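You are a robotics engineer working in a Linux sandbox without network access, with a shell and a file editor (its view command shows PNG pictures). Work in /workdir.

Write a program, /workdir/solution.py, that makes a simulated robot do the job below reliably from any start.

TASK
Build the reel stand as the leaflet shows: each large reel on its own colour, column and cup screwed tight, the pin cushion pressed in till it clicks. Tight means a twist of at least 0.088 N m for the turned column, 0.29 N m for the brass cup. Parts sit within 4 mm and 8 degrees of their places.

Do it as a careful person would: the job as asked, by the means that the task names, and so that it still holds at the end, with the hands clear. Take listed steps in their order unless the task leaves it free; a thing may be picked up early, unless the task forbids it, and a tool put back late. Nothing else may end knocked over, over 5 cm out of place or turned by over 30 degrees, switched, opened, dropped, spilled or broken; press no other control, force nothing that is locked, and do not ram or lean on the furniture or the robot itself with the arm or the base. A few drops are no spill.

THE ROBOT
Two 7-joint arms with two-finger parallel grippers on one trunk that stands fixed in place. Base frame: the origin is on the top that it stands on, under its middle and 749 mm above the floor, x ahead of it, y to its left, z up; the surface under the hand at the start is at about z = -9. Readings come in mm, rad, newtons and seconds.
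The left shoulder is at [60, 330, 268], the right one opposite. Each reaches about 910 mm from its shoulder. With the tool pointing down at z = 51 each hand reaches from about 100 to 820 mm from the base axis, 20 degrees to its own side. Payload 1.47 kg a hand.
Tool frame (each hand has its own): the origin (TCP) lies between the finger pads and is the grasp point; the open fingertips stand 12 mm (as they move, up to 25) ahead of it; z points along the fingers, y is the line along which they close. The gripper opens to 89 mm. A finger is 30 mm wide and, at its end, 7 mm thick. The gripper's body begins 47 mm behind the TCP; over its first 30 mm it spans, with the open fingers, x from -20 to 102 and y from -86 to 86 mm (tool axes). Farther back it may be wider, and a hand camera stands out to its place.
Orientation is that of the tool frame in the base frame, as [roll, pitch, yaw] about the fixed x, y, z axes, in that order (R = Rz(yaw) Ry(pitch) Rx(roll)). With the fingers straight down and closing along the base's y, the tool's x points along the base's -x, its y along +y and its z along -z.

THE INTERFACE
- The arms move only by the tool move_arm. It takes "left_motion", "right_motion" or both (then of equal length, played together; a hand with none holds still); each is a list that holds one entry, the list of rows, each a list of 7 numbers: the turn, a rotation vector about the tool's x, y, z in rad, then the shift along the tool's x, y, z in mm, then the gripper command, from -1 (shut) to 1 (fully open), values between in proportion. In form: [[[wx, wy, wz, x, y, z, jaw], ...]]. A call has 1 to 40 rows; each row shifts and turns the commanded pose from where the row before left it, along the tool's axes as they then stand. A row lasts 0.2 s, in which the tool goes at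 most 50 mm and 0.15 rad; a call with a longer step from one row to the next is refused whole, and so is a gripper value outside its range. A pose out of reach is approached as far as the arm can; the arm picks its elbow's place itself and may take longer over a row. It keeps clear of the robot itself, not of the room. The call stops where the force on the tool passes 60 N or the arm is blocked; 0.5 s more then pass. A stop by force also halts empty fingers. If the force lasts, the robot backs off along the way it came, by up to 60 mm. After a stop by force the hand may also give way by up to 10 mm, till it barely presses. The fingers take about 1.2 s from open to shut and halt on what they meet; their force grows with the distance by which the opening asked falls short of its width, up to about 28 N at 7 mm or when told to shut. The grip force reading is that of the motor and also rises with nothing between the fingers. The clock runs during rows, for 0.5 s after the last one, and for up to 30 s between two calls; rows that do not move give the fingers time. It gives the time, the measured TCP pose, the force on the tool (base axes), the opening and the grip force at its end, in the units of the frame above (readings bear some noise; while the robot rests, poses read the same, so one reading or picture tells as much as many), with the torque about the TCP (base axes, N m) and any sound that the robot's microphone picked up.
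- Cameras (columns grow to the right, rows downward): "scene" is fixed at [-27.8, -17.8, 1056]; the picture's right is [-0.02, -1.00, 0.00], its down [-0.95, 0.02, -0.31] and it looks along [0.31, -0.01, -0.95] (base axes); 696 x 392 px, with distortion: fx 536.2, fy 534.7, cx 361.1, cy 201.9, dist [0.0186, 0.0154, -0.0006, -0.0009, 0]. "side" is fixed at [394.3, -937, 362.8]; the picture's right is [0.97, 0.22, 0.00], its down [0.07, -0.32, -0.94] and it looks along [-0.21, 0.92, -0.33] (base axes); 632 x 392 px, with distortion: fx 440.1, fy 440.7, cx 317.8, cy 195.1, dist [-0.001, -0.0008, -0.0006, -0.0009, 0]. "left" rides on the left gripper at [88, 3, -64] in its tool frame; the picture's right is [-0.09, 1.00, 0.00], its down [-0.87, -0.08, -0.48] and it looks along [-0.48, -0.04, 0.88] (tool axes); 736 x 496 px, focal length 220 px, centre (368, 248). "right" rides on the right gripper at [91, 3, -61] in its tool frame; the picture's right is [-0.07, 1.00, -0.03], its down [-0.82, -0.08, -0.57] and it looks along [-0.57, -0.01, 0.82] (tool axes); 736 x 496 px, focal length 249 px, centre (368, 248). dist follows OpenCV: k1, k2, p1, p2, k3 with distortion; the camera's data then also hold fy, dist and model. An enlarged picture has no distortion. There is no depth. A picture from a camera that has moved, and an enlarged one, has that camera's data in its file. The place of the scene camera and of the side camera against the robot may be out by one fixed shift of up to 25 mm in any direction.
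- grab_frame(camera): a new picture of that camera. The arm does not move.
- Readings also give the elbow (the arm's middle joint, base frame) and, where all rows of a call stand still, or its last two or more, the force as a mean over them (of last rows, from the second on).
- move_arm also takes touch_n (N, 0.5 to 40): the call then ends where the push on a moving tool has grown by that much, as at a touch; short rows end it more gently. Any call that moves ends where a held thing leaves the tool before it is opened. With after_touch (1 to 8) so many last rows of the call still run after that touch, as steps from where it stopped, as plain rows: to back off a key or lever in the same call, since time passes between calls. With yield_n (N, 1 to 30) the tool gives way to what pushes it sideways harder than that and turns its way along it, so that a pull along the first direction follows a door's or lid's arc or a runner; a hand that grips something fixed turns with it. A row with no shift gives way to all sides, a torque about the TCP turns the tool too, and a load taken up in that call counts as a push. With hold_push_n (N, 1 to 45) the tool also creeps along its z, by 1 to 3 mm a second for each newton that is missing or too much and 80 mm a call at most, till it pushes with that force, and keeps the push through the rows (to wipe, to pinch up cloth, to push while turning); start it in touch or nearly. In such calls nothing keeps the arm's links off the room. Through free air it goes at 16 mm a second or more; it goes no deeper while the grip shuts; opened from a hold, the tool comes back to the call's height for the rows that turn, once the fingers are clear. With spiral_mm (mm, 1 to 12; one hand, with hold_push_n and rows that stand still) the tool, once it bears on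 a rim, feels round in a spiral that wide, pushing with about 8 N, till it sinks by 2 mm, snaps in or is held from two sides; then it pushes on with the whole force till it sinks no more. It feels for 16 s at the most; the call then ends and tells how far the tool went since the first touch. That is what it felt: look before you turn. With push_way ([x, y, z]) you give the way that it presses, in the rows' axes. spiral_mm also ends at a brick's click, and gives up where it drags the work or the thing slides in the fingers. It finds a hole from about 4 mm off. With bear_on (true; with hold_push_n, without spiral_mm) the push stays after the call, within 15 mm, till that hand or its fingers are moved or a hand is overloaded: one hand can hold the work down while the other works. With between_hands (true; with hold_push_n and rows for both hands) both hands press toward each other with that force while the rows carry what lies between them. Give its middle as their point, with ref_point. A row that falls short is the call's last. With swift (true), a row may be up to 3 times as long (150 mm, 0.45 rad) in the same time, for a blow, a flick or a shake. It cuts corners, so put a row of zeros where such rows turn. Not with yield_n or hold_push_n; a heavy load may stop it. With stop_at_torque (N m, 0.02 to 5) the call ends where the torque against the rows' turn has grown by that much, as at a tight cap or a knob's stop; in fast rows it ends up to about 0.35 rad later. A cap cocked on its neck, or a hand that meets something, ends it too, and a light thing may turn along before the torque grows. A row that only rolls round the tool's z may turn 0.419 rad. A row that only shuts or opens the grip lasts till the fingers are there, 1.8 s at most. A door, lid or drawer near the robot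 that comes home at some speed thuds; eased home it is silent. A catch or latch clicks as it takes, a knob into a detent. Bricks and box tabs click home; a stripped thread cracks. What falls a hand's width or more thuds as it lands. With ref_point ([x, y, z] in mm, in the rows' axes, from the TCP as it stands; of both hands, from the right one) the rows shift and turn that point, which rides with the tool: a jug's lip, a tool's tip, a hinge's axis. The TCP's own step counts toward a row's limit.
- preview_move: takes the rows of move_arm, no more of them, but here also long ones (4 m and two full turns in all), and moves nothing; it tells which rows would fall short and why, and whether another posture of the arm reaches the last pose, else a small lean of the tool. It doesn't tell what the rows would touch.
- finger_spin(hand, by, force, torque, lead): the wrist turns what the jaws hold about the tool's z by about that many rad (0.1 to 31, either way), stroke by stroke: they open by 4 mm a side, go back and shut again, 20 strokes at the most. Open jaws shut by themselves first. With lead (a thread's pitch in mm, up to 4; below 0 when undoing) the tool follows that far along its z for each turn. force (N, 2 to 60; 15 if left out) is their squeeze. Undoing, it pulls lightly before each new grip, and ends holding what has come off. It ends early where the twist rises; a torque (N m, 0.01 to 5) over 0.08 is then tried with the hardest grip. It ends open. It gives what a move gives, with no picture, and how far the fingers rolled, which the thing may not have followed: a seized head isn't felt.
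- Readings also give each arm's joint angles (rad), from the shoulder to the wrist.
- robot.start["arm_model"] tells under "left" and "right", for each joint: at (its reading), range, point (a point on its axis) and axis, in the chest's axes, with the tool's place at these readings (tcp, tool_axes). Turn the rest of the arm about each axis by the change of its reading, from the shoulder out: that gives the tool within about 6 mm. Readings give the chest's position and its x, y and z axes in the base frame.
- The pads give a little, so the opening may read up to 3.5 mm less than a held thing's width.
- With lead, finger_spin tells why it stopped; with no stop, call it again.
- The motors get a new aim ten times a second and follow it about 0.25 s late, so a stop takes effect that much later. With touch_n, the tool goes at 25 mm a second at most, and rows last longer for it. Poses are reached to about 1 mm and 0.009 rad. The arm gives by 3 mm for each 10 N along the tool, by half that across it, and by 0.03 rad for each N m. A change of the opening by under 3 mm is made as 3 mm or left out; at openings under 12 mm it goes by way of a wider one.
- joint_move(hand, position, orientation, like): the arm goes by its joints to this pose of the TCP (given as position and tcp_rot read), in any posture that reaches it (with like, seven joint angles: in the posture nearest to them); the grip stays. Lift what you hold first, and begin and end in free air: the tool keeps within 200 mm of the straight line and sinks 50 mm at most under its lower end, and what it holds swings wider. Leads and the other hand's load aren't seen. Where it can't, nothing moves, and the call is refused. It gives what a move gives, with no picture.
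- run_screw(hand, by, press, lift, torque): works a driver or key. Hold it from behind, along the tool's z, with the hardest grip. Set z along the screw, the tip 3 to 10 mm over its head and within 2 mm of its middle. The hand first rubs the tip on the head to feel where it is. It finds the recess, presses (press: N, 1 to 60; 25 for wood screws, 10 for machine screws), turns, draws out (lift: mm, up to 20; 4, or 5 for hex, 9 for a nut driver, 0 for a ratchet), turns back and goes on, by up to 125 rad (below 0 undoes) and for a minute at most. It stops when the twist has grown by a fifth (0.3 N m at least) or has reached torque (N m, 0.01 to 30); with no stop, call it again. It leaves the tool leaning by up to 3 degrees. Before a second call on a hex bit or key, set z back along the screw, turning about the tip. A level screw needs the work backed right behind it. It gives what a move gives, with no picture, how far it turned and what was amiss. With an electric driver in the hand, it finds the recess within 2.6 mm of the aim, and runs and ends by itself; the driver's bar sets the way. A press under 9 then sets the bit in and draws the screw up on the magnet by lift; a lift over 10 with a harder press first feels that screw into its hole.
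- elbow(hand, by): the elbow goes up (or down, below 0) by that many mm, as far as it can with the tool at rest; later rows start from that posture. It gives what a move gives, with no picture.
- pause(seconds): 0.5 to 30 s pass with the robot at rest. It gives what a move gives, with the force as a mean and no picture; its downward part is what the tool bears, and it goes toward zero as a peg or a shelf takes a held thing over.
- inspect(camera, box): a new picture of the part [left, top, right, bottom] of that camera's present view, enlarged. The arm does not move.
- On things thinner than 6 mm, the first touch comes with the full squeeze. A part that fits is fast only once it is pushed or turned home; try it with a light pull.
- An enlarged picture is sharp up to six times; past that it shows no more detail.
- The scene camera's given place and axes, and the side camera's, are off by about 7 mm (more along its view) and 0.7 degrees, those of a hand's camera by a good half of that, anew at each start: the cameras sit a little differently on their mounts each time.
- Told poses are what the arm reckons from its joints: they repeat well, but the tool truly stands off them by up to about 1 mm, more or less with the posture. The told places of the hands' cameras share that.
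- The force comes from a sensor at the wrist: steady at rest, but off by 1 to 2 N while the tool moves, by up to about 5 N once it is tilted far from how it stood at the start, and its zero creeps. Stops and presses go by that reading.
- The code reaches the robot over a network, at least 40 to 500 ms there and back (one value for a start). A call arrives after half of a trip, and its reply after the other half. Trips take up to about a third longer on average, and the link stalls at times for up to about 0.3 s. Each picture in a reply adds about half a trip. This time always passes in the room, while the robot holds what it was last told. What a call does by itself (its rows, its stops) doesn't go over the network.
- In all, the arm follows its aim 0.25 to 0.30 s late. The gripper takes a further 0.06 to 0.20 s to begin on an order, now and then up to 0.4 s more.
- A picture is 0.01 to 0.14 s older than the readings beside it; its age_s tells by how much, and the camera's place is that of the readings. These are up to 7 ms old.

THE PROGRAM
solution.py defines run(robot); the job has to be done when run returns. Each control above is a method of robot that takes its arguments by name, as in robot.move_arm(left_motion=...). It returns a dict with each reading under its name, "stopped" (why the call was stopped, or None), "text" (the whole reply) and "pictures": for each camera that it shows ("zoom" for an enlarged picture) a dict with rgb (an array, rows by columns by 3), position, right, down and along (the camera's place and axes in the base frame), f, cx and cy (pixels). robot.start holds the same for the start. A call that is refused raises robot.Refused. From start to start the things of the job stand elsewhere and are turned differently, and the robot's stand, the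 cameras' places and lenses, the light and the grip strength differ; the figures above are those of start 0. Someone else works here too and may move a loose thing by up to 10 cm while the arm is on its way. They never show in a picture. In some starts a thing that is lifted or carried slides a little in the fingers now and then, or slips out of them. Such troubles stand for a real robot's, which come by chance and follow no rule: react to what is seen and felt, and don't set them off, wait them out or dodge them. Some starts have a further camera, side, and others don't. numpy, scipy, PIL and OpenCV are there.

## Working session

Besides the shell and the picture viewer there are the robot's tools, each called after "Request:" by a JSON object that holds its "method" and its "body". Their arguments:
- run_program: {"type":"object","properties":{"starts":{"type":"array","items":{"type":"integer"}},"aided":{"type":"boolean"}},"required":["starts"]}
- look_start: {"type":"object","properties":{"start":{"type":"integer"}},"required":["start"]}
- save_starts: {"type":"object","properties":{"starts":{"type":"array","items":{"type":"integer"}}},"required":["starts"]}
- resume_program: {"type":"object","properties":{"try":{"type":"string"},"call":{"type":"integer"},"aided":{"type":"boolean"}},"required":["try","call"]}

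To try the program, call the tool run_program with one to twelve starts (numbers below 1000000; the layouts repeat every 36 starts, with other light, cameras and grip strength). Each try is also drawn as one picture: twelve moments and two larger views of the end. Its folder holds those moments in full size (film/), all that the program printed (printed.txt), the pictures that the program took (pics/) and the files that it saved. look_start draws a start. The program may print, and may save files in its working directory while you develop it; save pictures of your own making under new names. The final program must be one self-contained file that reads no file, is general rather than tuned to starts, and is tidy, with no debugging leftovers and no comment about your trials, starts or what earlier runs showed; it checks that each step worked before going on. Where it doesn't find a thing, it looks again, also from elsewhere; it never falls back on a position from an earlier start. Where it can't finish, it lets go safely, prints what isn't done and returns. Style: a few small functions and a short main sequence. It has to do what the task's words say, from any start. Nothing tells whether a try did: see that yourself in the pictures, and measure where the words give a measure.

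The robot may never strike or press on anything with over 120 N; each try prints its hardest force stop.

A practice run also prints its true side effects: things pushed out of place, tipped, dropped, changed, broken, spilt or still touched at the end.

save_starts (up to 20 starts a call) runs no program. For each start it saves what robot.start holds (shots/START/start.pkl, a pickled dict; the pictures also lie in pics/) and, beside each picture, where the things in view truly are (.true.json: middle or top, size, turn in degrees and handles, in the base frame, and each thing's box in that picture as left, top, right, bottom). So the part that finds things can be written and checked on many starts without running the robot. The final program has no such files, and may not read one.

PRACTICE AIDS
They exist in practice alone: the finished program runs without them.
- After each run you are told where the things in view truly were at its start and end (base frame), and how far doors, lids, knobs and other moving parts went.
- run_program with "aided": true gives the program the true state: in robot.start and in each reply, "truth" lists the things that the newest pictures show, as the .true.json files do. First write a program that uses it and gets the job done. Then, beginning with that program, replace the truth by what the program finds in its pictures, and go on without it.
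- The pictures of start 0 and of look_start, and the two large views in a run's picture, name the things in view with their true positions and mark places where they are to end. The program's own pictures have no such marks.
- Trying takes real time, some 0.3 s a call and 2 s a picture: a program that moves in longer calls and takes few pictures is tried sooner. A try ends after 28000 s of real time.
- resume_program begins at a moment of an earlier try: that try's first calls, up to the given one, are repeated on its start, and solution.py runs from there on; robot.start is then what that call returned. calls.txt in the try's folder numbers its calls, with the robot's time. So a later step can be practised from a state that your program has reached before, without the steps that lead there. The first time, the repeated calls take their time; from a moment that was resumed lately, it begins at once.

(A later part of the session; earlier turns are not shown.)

View /tmp/m0.png

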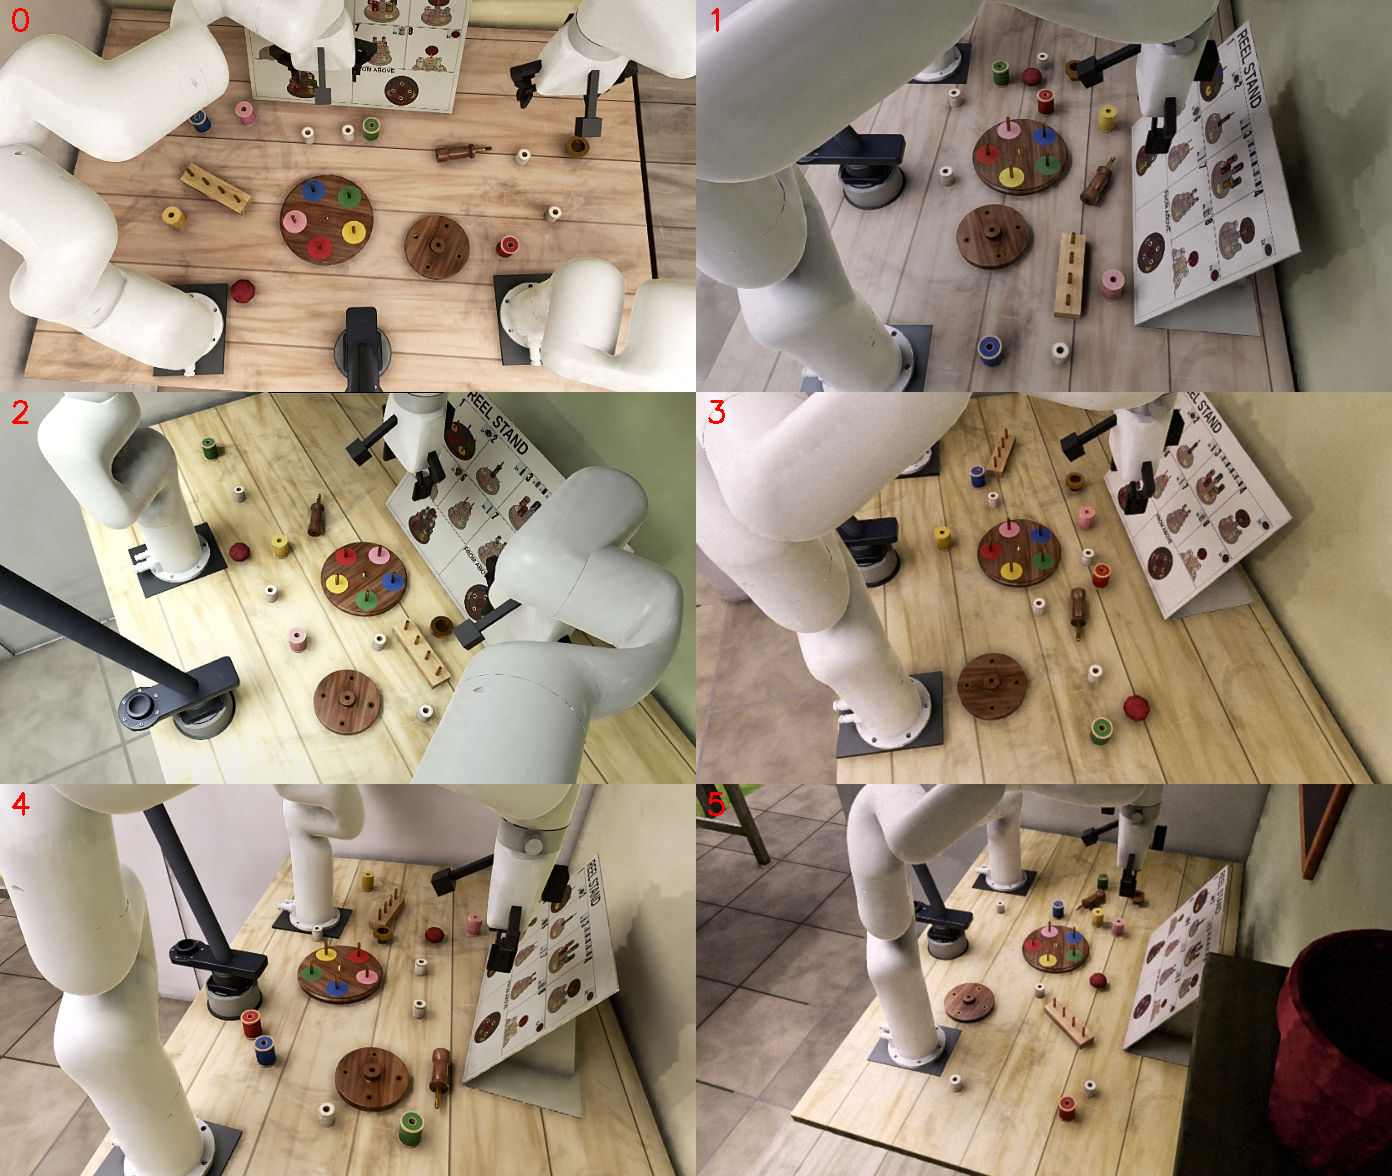

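View /tmp/m6.png

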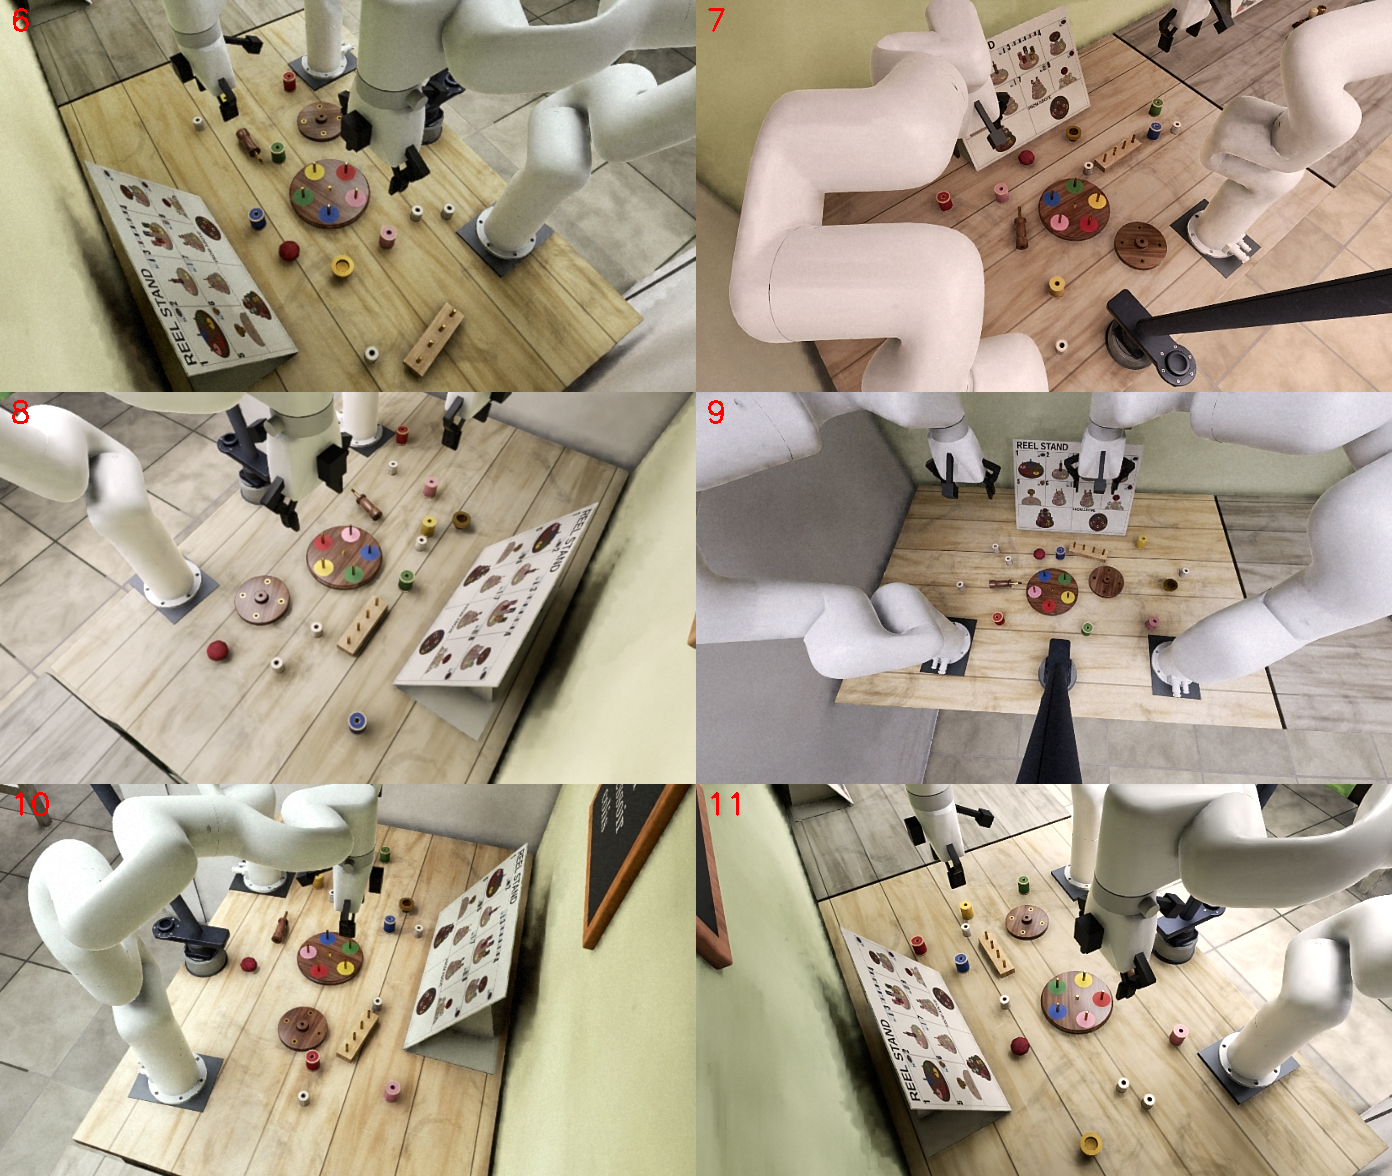

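```bash
cd /workdir && cat > solution.py <<'E'
import numpy as np, cv2
def save(r,n):
    cv2.imwrite(n+'.png', r['pictures']['zoom']['rgb'][:,:,::-1])
    print(n,{k:v for k,v in r['pictures']['zoom'].items() if k!='rgb'}, r['pictures']['zoom']['rgb'].shape, list(r['pictures']))
def run(robot):
    print(dir(robot))
    print(robot.start.get('truth'))
    r=robot.move_arm(left_motion=[[[0,0,0,15,45,-10,1]]*10])
    print(r['text'], list(r['pictures']))
    r=robot.inspect(camera='scene',box=[240,0,480,120]); save(r,'leaf')
    print(r['text'])
    save(robot.inspect(camera='side',box=[360,225,440,290]),'col')
    save(robot.inspect(camera='side',box=[360,300,440,365]),'cup')
    save(robot.inspect(camera='side',box=[260,140,420,280]),'base')
    save(robot.inspect(camera='right',box=[360,140,470,210]),'col2')
    save(robot.inspect(camera='right',box=[410,215,736,430]),'leaf2')
E
```

```text
(no output)
```

Request:
{"method": "run_program", "body": {"starts": [0], "aided": true}}

```text
start 0: the program ran to its end; ended at 4 s after 7 calls; force stops 0; side effects: none; picture: runs/003_start0/film.png
truly, at the start (base frame, mm): reel stand base middle [267.0, 66.0, 20.0], turned -102.0 degrees; large red reel middle [193.0, -293.0, 15.0], turned 153.0 degrees; large yellow reel middle [274.0, 371.0, 15.0], turned -127.0 degrees; large green reel middle [458.0, -32.0, 15.0], turned 118.0 degrees; large blue reel middle [489.0, 334.0, 15.0], turned -112.0 degrees; large pink reel middle [503.0, 236.0, 15.0], turned 177.0 degrees; upper tier middle [201.0, -156.0, 6.0], turned -28.0 degrees; brass pin middle [367.0, 344.0, 20.0], turned -17.0 degrees; small white reel middle [387.0, -348.0, 7.0], turned 5.0 degrees; brass pin middle [348.0,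 311.0, 20.0], turned -24.0 degrees; small white reel middle [452.0, 103.0, 7.0], turned 27.0 degrees; brass pin middle [328.0, 278.0, 20.0], turned -147.0 degrees; small white reel middle [261.0, -395.0, 7.0], turned -173.0 degrees; brass pin middle [308.0, 245.0, 20.0], turned -73.0 degrees; small white reel middle [455.0, 18.0, 7.0], turned -172.0 degrees; turned column middle [404.0, -227.0, 7.0], turned -83.0 degrees
truly, at the end (base frame, mm): reel stand base middle [267.0, 66.0, 20.0], turned -102.0 degrees; large red reel middle [193.0, -293.0, 15.0], turned 153.0 degrees; large yellow reel middle [274.0, 371.0, 15.0], turned -127.0 degrees; large green reel middle [458.0, -32.0, 15.0], turned 118.0 degrees; large blue reel middle [489.0, 334.0, 15.0], turned -112.0 degrees; large pink reel middle [503.0, 236.0, 15.0], turned 177.0 degrees; upper tier middle [201.0, -156.0, 6.0], turned -28.0 degrees; brass pin middle [367.0, 344.0, 20.0], turned -17.0 degrees; small white reel middle [387.0, -348.0, 7.0], turned 5.0 degrees; brass pin middle [348.0, 311.0, 20.0], turned -24.0 degrees; small white reel middle [452.0, 103.0, 7.0], turned 27.0 degrees; brass pin middle [328.0, 278.0, 20.0], turned -147.0 degrees; small white reel middle [261.0, -395.0, 7.0], turned -173.0 degrees; brass pin middle [308.0, 245.0, 20.0], turned -73.0 degrees; small white reel middle [455.0, 18.0, 7.0], turned -172.0 degrees; turned column middle [404.0, -227.0, 7.0], turned -83.0 degrees
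e': 'turned column', 'centre': [404.0, -227.0, 7.0], 'size': [32.0, 32.0, 117.0], 'yaw': -83.0, 'tilt': 90, 'foot_top_z': [-9.0, 23.0]}]
time: 3.4
left_position: [310.4, 498.2, 347.4]
left_tcp_rot: [-3.141, 0.0, -3.141]
left_force: [-0.1, -0.6, -0.1]
left_ft_torque: [0.08, -0.02, 0.0]
left_opening: 88.9
left_finger_force: 0.0
left_joint angles: [0.648, -0.962, -0.705, 2.187, -0.571, 1.751, -3.061]
left_elbow: [-93.0, 488.0, 468.0]
right_position: [351.3, -300.6, 342.3]
right_tcp_rot: [3.141, 0.002, -3.14]
right_force: [0.1, 0.0, 0.2]
right_ft_torque: [0.0, 0.01, 0.0]
right_opening: 88.9
right_finger_force: 0.1
right_joint angles: [1.227, -0.93, -0.66, 2.231, -0.518, 1.703, -2.426]
right_elbow: [18.9, -539.1, 476.1]
left joints allow a turn about the tool's z of: [0.873, -6.283]
chest position: [0.1, -0.2, 268.0]
chest axes: [[1.0, 0.0, 0.0], [0.0, 1.0, 0.0], [0.0, 0.0, 1.0]] []
leaf {'position': array([ -27.8,  -17.8, 1056. ]), 'right': array([-0.0197, -0.9998,  0.    ]), 'down': array([-0.9503,  0.0187, -0.3107]), 'along': array([ 0.3106, -0.0061, -0.9505]), 'f': 1557.8, 'cx': 350.8, 'cy': 589.6, 'age_s': 0.038} (390, 696, 3) ['zoom']
2.91 times; it has an f, cx and cy of its own
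col {'position': array([ 394.3, -937. ,  362.8]), 'right': array([0.9749, 0.2226, 0.    ]), 'down': array([ 0.0738, -0.3232, -0.9435]), 'along': array([-0.21  ,  0.9198, -0.3315]), 'f': 2633.9, 'cx': -176.7, 'cy': -178.7, 'age_s': 0.027} (389, 632, 3) ['zoom']
cup {'position': array([ 394.3, -937. ,  362.8]), 'right': array([0.9749, 0.2226, 0.    ]), 'down': array([ 0.0738, -0.3232, -0.9435]), 'along': array([-0.21  ,  0.9198, -0.3315]), 'f': 2633.9, 'cx': -176.9, 'cy': -627.6, 'age_s': 0.026} (389, 632, 3) ['zoom']
base {'position': array([ 394.3, -937. ,  362.8]), 'right': array([0.9749, 0.2226, 0.    ]), 'down': array([ 0.0738, -0.3232, -0.9435]), 'along': array([-0.21  ,  0.9198, -0.3315]), 'f': 1224.9, 'cx': 254.0, 'cy': 153.1, 'age_s': 0.026} (389, 632, 3) ['zoom']
col2 {'position': array([ 259.5, -298.7,  402.9]), 'right': array([0.0666, 0.9972, 0.0344]), 'down': array([ 0.8177, -0.0743,  0.5709]), 'along': array([ 0.5718, -0.0099, -0.8203]), 'f': 1664.7, 'cx': 53.5, 'cy': 736.4, 'age_s': 0.039} (496, 736, 3) ['zoom']
leaf2 {'position': array([ 259.5, -298.7,  402.9]), 'right': array([0.0666, 0.9972, 0.0344]), 'down': array([ 0.8177, -0.0743,  0.5709]), 'along': array([ 0.5718, -0.0099, -0.8203]), 'f': 561.7, 'cx': -94.8, 'cy': 79.8, 'age_s': 0.025} (496, 736, 3) ['zoom']
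```

```bash
cd /workdir && ls -R runs | head -60; head -c 1500 runs/003_start0/printed.txt; cat runs/003_start0/calls.txt; mkdir -p tools; cat > tools/mont.py <<'E'
import sys,cv2,numpy as np
out=sys.argv[1]; nc=int(sys.argv[2]); fs=sys.argv[3:]
ims=[cv2.imread(f) for f in fs]
W=max(i.shape[1] for i in ims);H=max(i.shape[0] for i in ims)
nr=(len(ims)+nc-1)//nc
M=np.zeros((nr*H,nc*W,3),np.uint8)
for k,i in enumerate(ims):
    i=i.copy(); cv2.putText(i,fs[k].split('/')[-1],(5,15),0,0.5,(255,0,255),1)
    M[k//nc*H:k//nc*H+i.shape[0],k%nc*W:k%nc*W+i.shape[1]]=i
if M.shape[1]>1600: M=cv2.resize(M,None,fx=1600/M.shape[1],fy=1600/M.shape[1],interpolation=cv2.INTER_AREA)
cv2.imwrite(out,M)
E
cd runs/003_start0; python3 ../../tools/mont.py /tmp/o.png 2 $(find . -name leaf.png) $(find . -name leaf2.png) $(find . -name col.png) $(find . -name col2.png) $(find . -name cup.png) $(find . -name base.png)
```

```text
runs:
003_start0

runs/003_start0:
base.png
calls.txt
col.png
col2.png
cup.png
film
film.png
leaf.png
leaf2.png
pics
printed.txt
solution.py

runs/003_start0/film:
00_0s.png
01_0s.png
02_0s.png
03_0s.png
04_0s.png
05_0s.png
06_4s.png
07_4s.png
08_4s.png
09_4s.png
10_4s.png
11_4s.png

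runs/003_start0/pics:
000_left.json
000_left.png
000_right.json
000_right.png
000_scene.json
000_scene.png
000_side.json
000_side.png
002_zoom.json
002_zoom.png
003_zoom.json
003_zoom.png
004_zoom.json
004_zoom.png
005_zoom.json
005_zoom.png
006_zoom.json
006_zoom.png
007_zoom.json
007_zoom.png
['Refused', '__class__', '__copy__', '__deepcopy__', '__delattr__', '__dict__', '__dir__', '__doc__', '__eq__', '__firstlineno__', '__format__', '__ge__', '__getattr__', '__getattribute__', '__getstate__', '__gt__', '__hash__', '__init__', '__init_subclass__', '__le__', '__lt__', '__module__', '__ne__', '__new__', '__reduce__', '__reduce_ex__', '__repr__', '__setattr__', '__sizeof__', '__static_attributes__', '__str__', '__subclasshook__', '__weakref__', '_answer', '_n', 'start']
[{'name': 'reel stand base', 'centre': [267.0, 66.0, 20.0], 'size': [192.0, 192.0, 58.0], 'yaw': -102.0, 'tilt': 0, 'foot_top_z': [-9.0, 49.0]}, {'name': 'large red reel', 'centre': [193.0, -293.0, 15.0], 'size': [36.0, 35.0, 47.0], 'yaw': 153.0, 'tilt': 0, 'foot_top_z': [-9.0, 38.0]}, {'name': 'large yellow reel', 'centre': [274.0, 371.0, 15.0], 'size': [36.0, 35.0, 47.0], 'yaw': -127.0, 'tilt': 0, 'foot_top_z': [-9.0, 38.0]}, {'name': 'large green reel', 'centre': [458.0, -32.0, 15.0], 'size': [36.0, 35.0, 47.0], 'yaw': 118.0, 'tilt': 0, 'foot_top_z': [-9.0, 38.0]}, {'name': 'large blue reel', 'centre': [489.0, 334.0, 15.0], 'size': [36.0, 35.0, 47.0], 'yaw': -112.0, 'tilt': 0, 'foot_top_z': [-9.0, 38.0]}, {'name': 'large pink reel', 'centre': [503.0, 236.0, 15.0], 'size': [36.0, 35.0, 47.0], 'yaw': 177.0, 'tilt': 0, 'foot_top_z': [-9.0, 38.0]}, {'name': 'upper tier', 'centre': [201.0, -156.0, 6.0], 'size': [130.0, 130.0, 30.0], 'yaw': -28.0, 'tilt': 0, 'foot_top_z': [-9.0, 21.0]}, {'name': 'brass 1 3.4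 s move_arm
2 3.5 s inspect
3 3.6 s inspect
4 3.7 s inspect
5 3.8 s inspect
6 3.9 s inspect
7 4.0 s inspect
```

View /tmp/o.png

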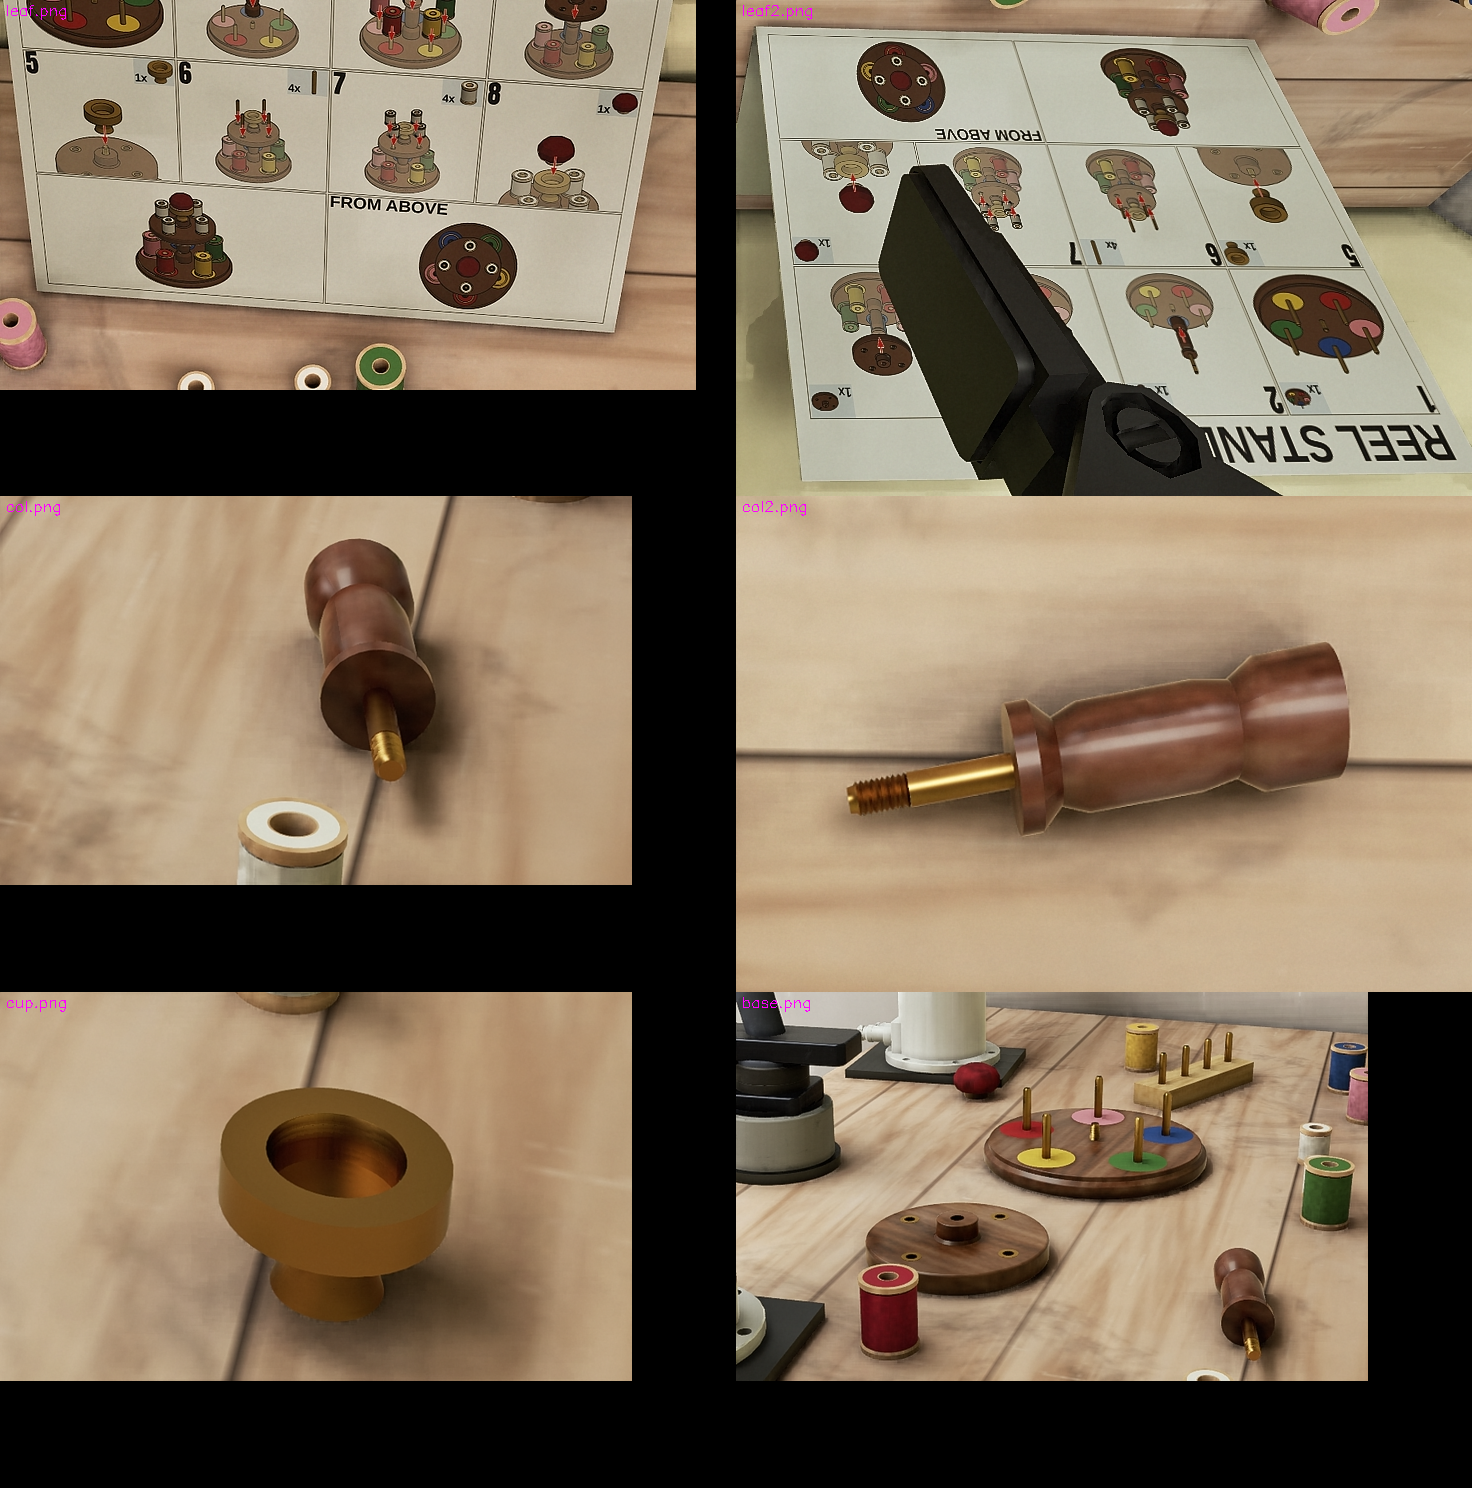

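```bash
cd /workdir && cat > tools/truth.py <<'E'
import json,glob
def truth(i):
    th={}
    for f in glob.glob(f'/workdir/shots/{i}/pics/*.true.json'):
        for t in json.load(open(f))['things']:
            t.pop('box',0); th[(t['name'],tuple(t.get('centre',[])))]=t
    return list(th.values())
E
cat > /tmp/a.py <<'E'
import sys; sys.path.insert(0,'/workdir/tools')
from truth import truth
import numpy as np,cv2
im=np.full((800,1500,3),255,np.uint8)
P=lambda x,y:(int(750-y),int(700-x))
for i in range(36):
    T=truth(i)
    g=lambda n:[t for t in T if t['name']==n]
    b=g('reel stand base')[0]; c=g('turned column'); u=g('upper tier')
    pts=np.array([t['centre'] for t in T])
    rl=np.array([t['centre'][:2]+[t['size'][0]/2] for t in T if t['name'].endswith('reel')])
    d=np.linalg.norm(rl[:,None,:2]-rl[None,:,:2],axis=2)-rl[:,None,2]-rl[None,:,2]+np.eye(len(rl))*999
    print(i,len(T),'base',b['centre'][:2],b['size'][0],b['yaw'],'z',b['foot_top_z'][0],'col',[(t['centre'][:2],t['yaw'],t['tilt']) for t in c],'tier',[t['centre'][:2] for t in u],'tilted',[t['name'] for t in T if t['tilt'] and t['name']!='turned column'],pts[:,:2].min(0),pts[:,:2].max(0),round(d.min()))
    for t in T:
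        col={'reel stand base':(0,0,255),'turned column':(255,0,0),'upper tier':(0,160,0),'brass pin':(0,200,255)}.get(t['name'],(90,90,90))
        cv2.circle(im,P(*t['centre'][:2]),4,col,-1)
for y in(330,-330): cv2.circle(im,P(60,y),65,(0,0,0),1)
for x in range(0,700,100): cv2.line(im,P(x,-700),P(x,700),(200,200,200)); cv2.putText(im,str(x),P(x,740),0,.5,(0,0,0))
for y in range(-700,701,100): cv2.line(im,P(0,y),P(600,y),(200,200,200)); cv2.putText(im,str(y),P(-30,y),0,.5,(0,0,0))
cv2.imwrite('/tmp/o.png',im)
E
python3 /tmp/a.py
```

```text
0 16 base [267.0, 66.0] 192.0 -102.0 z -9.0 col [([404.0, -227.0], -83.0, 90)] tier [[201.0, -156.0]] tilted [] [ 193. -395.] [503. 371.] 19
1 16 base [262.0, 64.0] 179.0 -85.0 z -1.0 col [([409.0, 7.0], 49.0, 90)] tier [[222.0, -111.0]] tilted [] [ 125. -312.] [429. 319.] 69
2 16 base [377.0, 119.0] 174.0 -167.0 z -2.0 col [([360.0, 306.0], -143.0, 90)] tier [[231.0, -99.0]] tilted [] [ 194. -325.] [398. 575.] 22
3 16 base [309.0, -6.0] 181.0 -93.0 z -9.0 col [([406.0, -183.0], 80.0, 90)] tier [[229.0, -303.0]] tilted [] [ 150. -413.] [467. 361.] 31
4 16 base [182.0, 133.0] 183.0 154.0 z -5.0 col [([417.0, -96.0], -87.0, 90)] tier [[308.0, -117.0]] tilted [] [  72. -209.] [446. 518.] 36
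5 16 base [284.0, 55.0] 179.0 -78.0 z -3.0 col [([332.0, 269.0], -112.0, 90)] tier [[129.0, -184.0]] tilted [] [  90. -414.] [457. 363.] 34
6 16 base [302.0, 23.0] 184.0 -74.0 z -7.0 col [([380.0, -188.0], 86.0, 90)] tier [[191.0, -161.0]] tilted [] [ 125. -343.] [473. 414.] 44
7 16 base [314.0, -106.0] 178.0 -95.0 z -1.0 col [([349.0, 31.0], 117.0, 90)] tier [[143.0, -165.0]] tilted [] [  76. -510.] [514. 254.] 39
8 16 base [308.0, -30.0] 177.0 -83.0 z -2.0 col [([244.0, 123.0], -36.0, 90)] tier [[245.0, -231.0]] tilted [] [ 173. -318.] [573. 374.] 20
9 16 base [258.0, 39.0] 171.0 -95.0 z -3.0 col [([268.0, 193.0], -67.0, 90)] tier [[309.0, -137.0]] tilted [] [ 133. -393.] [471. 338.] 47
10 16 base [314.0, 69.0] 173.0 -17.0 z -3.0 col [([163.0, 147.0], 95.0, 90)] tier [[297.0, -153.0]] tilted [] [ 163. -326.] [528. 483.] 44
11 16 base [304.0, 24.0] 171.0 -119.0 z -10.0 col [([133.0, -19.0], 163.0, 90)] tier [[293.0, -253.0]] tilted [] [ 133. -368.] [574. 301.] 35
12 16 base [278.0, 111.0] 194.0 -96.0 z 0.0 col [([292.0, 327.0], -161.0, 90)] tier [[410.0, -321.0]] tilted [] [  94. -321.] [422. 431.] 31
13 16 base [290.0, 93.0] 174.0 -79.0 z 0.0 col [([486.0, 454.0], 108.0, 90)] tier [[158.0, -111.0]] tilted [] [ 118. -251.] [486. 454.] 25
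14 16 base [289.0, -27.0] 184.0 -101.0 z -7.0 col [([217.0, 229.0], -137.0, 90)] tier [[203.0, -220.0]] tilted [] [ 158. -386.] [495. 368.] 33
15 16 base [348.0, 56.0] 178.0 -102.0 z 0.0 col [([179.0, 74.0], 141.0, 90)] tier [[312.0, -129.0]] tilted [] [ 131. -356.] [504. 380.] 25
16 16 base [253.0, -68.0] 184.0 -169.0 z -4.0 col [([133.0, 152.0], -178.0, 90)] tier [[229.0, -262.0]] tilted [] [ 133. -456.] [512. 254.] 38
17 16 base [327.0, 17.0] 182.0 -96.0 z -7.0 col [([307.0, 219.0], -26.0, 90)] tier [[257.0, -217.0]] tilted [] [ 123. -450.] [484. 324.] 33
18 16 base [246.0, 176.0] 182.0 -88.0 z -3.0 col [([271.0, 380.0], 48.0, 90)] tier [[268.0, -5.0]] tilted [] [  73. -275.] [556. 434.] 83
19 16 base [214.0, 42.0] 190.0 107.0 z -1.0 col [([400.0, -124.0], 99.0, 90)] tier [[258.0, -153.0]] tilted [] [ 106. -260.] [489. 394.] 78
20 16 base [193.0, 145.0] 166.0 -166.0 z -4.0 col [([348.0, 308.0], -68.0, 90)] tier [[125.0, -99.0]] tilted [] [  16. -318.] [442. 432.] 25
21 16 base [308.0, -31.0] 191.0 -92.0 z -9.0 col [([475.0, -188.0], 83.0, 90)] tier [[310.0, -244.0]] tilted [] [  62. -466.] [475. 359.] 88
22 16 base [272.0, -41.0] 188.0 -73.0 z -8.0 col [([295.0, 221.0], -148.0, 90)] tier [[228.0, -234.0]] tilted [] [  67. -420.] [510. 332.] 70
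23 16 base [319.0, 7.0] 179.0 -96.0 z -4.0 col [([396.0, 158.0], -55.0, 90)] tier [[218.0, -251.0]] tilted [] [ 101. -297.] [506. 344.] 44
24 16 base [268.0, -90.0] 168.0 -105.0 z -3.0 col [([248.0, 283.0], 175.0, 90)] tier [[24.0, -161.0]] tilted [] [  24. -463.] [448. 283.] 40
25 16 base [313.0, 12.0] 193.0 -94.0 z -6.0 col [([195.0, 137.0], -117.0, 90)] tier [[241.0, -200.0]] tilted [] [  76. -402.] [501. 311.] 64
26 16 base [295.0, 87.0] 172.0 -86.0 z -3.0 col [([457.0, 95.0], -100.0, 90)] tier [[260.0, -212.0]] tilted [] [ 157. -352.] [563. 434.] 38
27 16 base [255.0, 122.0] 188.0 77.0 z -2.0 col [([429.0, 311.0], -122.0, 90)] tier [[144.0, -170.0]] tilted [] [ 144. -284.] [544. 399.] 44
28 16 base [270.0, 60.0] 187.0 -97.0 z -1.0 col [([379.0, 232.0], -163.0, 90)] tier [[171.0, -140.0]] tilted [] [  94. -314.] [501. 407.] 46
29 16 base [273.0, 69.0] 177.0 121.0 z 0.0 col [([520.0, 89.0], -87.0, 90)] tier [[281.0, -136.0]] tilted [] [  82. -342.] [553. 333.] 79
30 16 base [233.0, -126.0] 187.0 -133.0 z -3.0 col [([438.0, -157.0], 55.0, 90)] tier [[136.0, -566.0]] tilted [] [ 136. -566.] [520. 238.] 37
31 16 base [254.0, 21.0] 168.0 96.0 z -2.0 col [([394.0, 54.0], 75.0, 90)] tier [[217.0, -232.0]] tilted [] [  76. -380.] [394. 357.] 35
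32 16 base [279.0, 170.0] 179.0 -7.0 z -7.0 col [([272.0, 339.0], 180.0, 90)] tier [[198.0, -51.0]] tilted [] [ 192. -202.] [486. 339.] 29
33 16 base [271.0, -73.0] 177.0 -101.0 z -2.0 col [([428.0, -10.0], 178.0, 90)] tier [[213.0, -256.0]] tilted [] [  53. -463.] [482. 241.] 48
34 16 base [320.0, 165.0] 189.0 -92.0 z 0.0 col [([470.0, 198.0], -30.0, 90)] tier [[168.0, -27.0]] tilted [] [ 153. -229.] [524. 421.] 51
35 16 base [295.0, 9.0] 181.0 -92.0 z 0.0 col [([196.0, 253.0], 170.0, 90)] tier [[221.0, -168.0]] tilted [] [ 110. -458.] [538. 404.] 37
```

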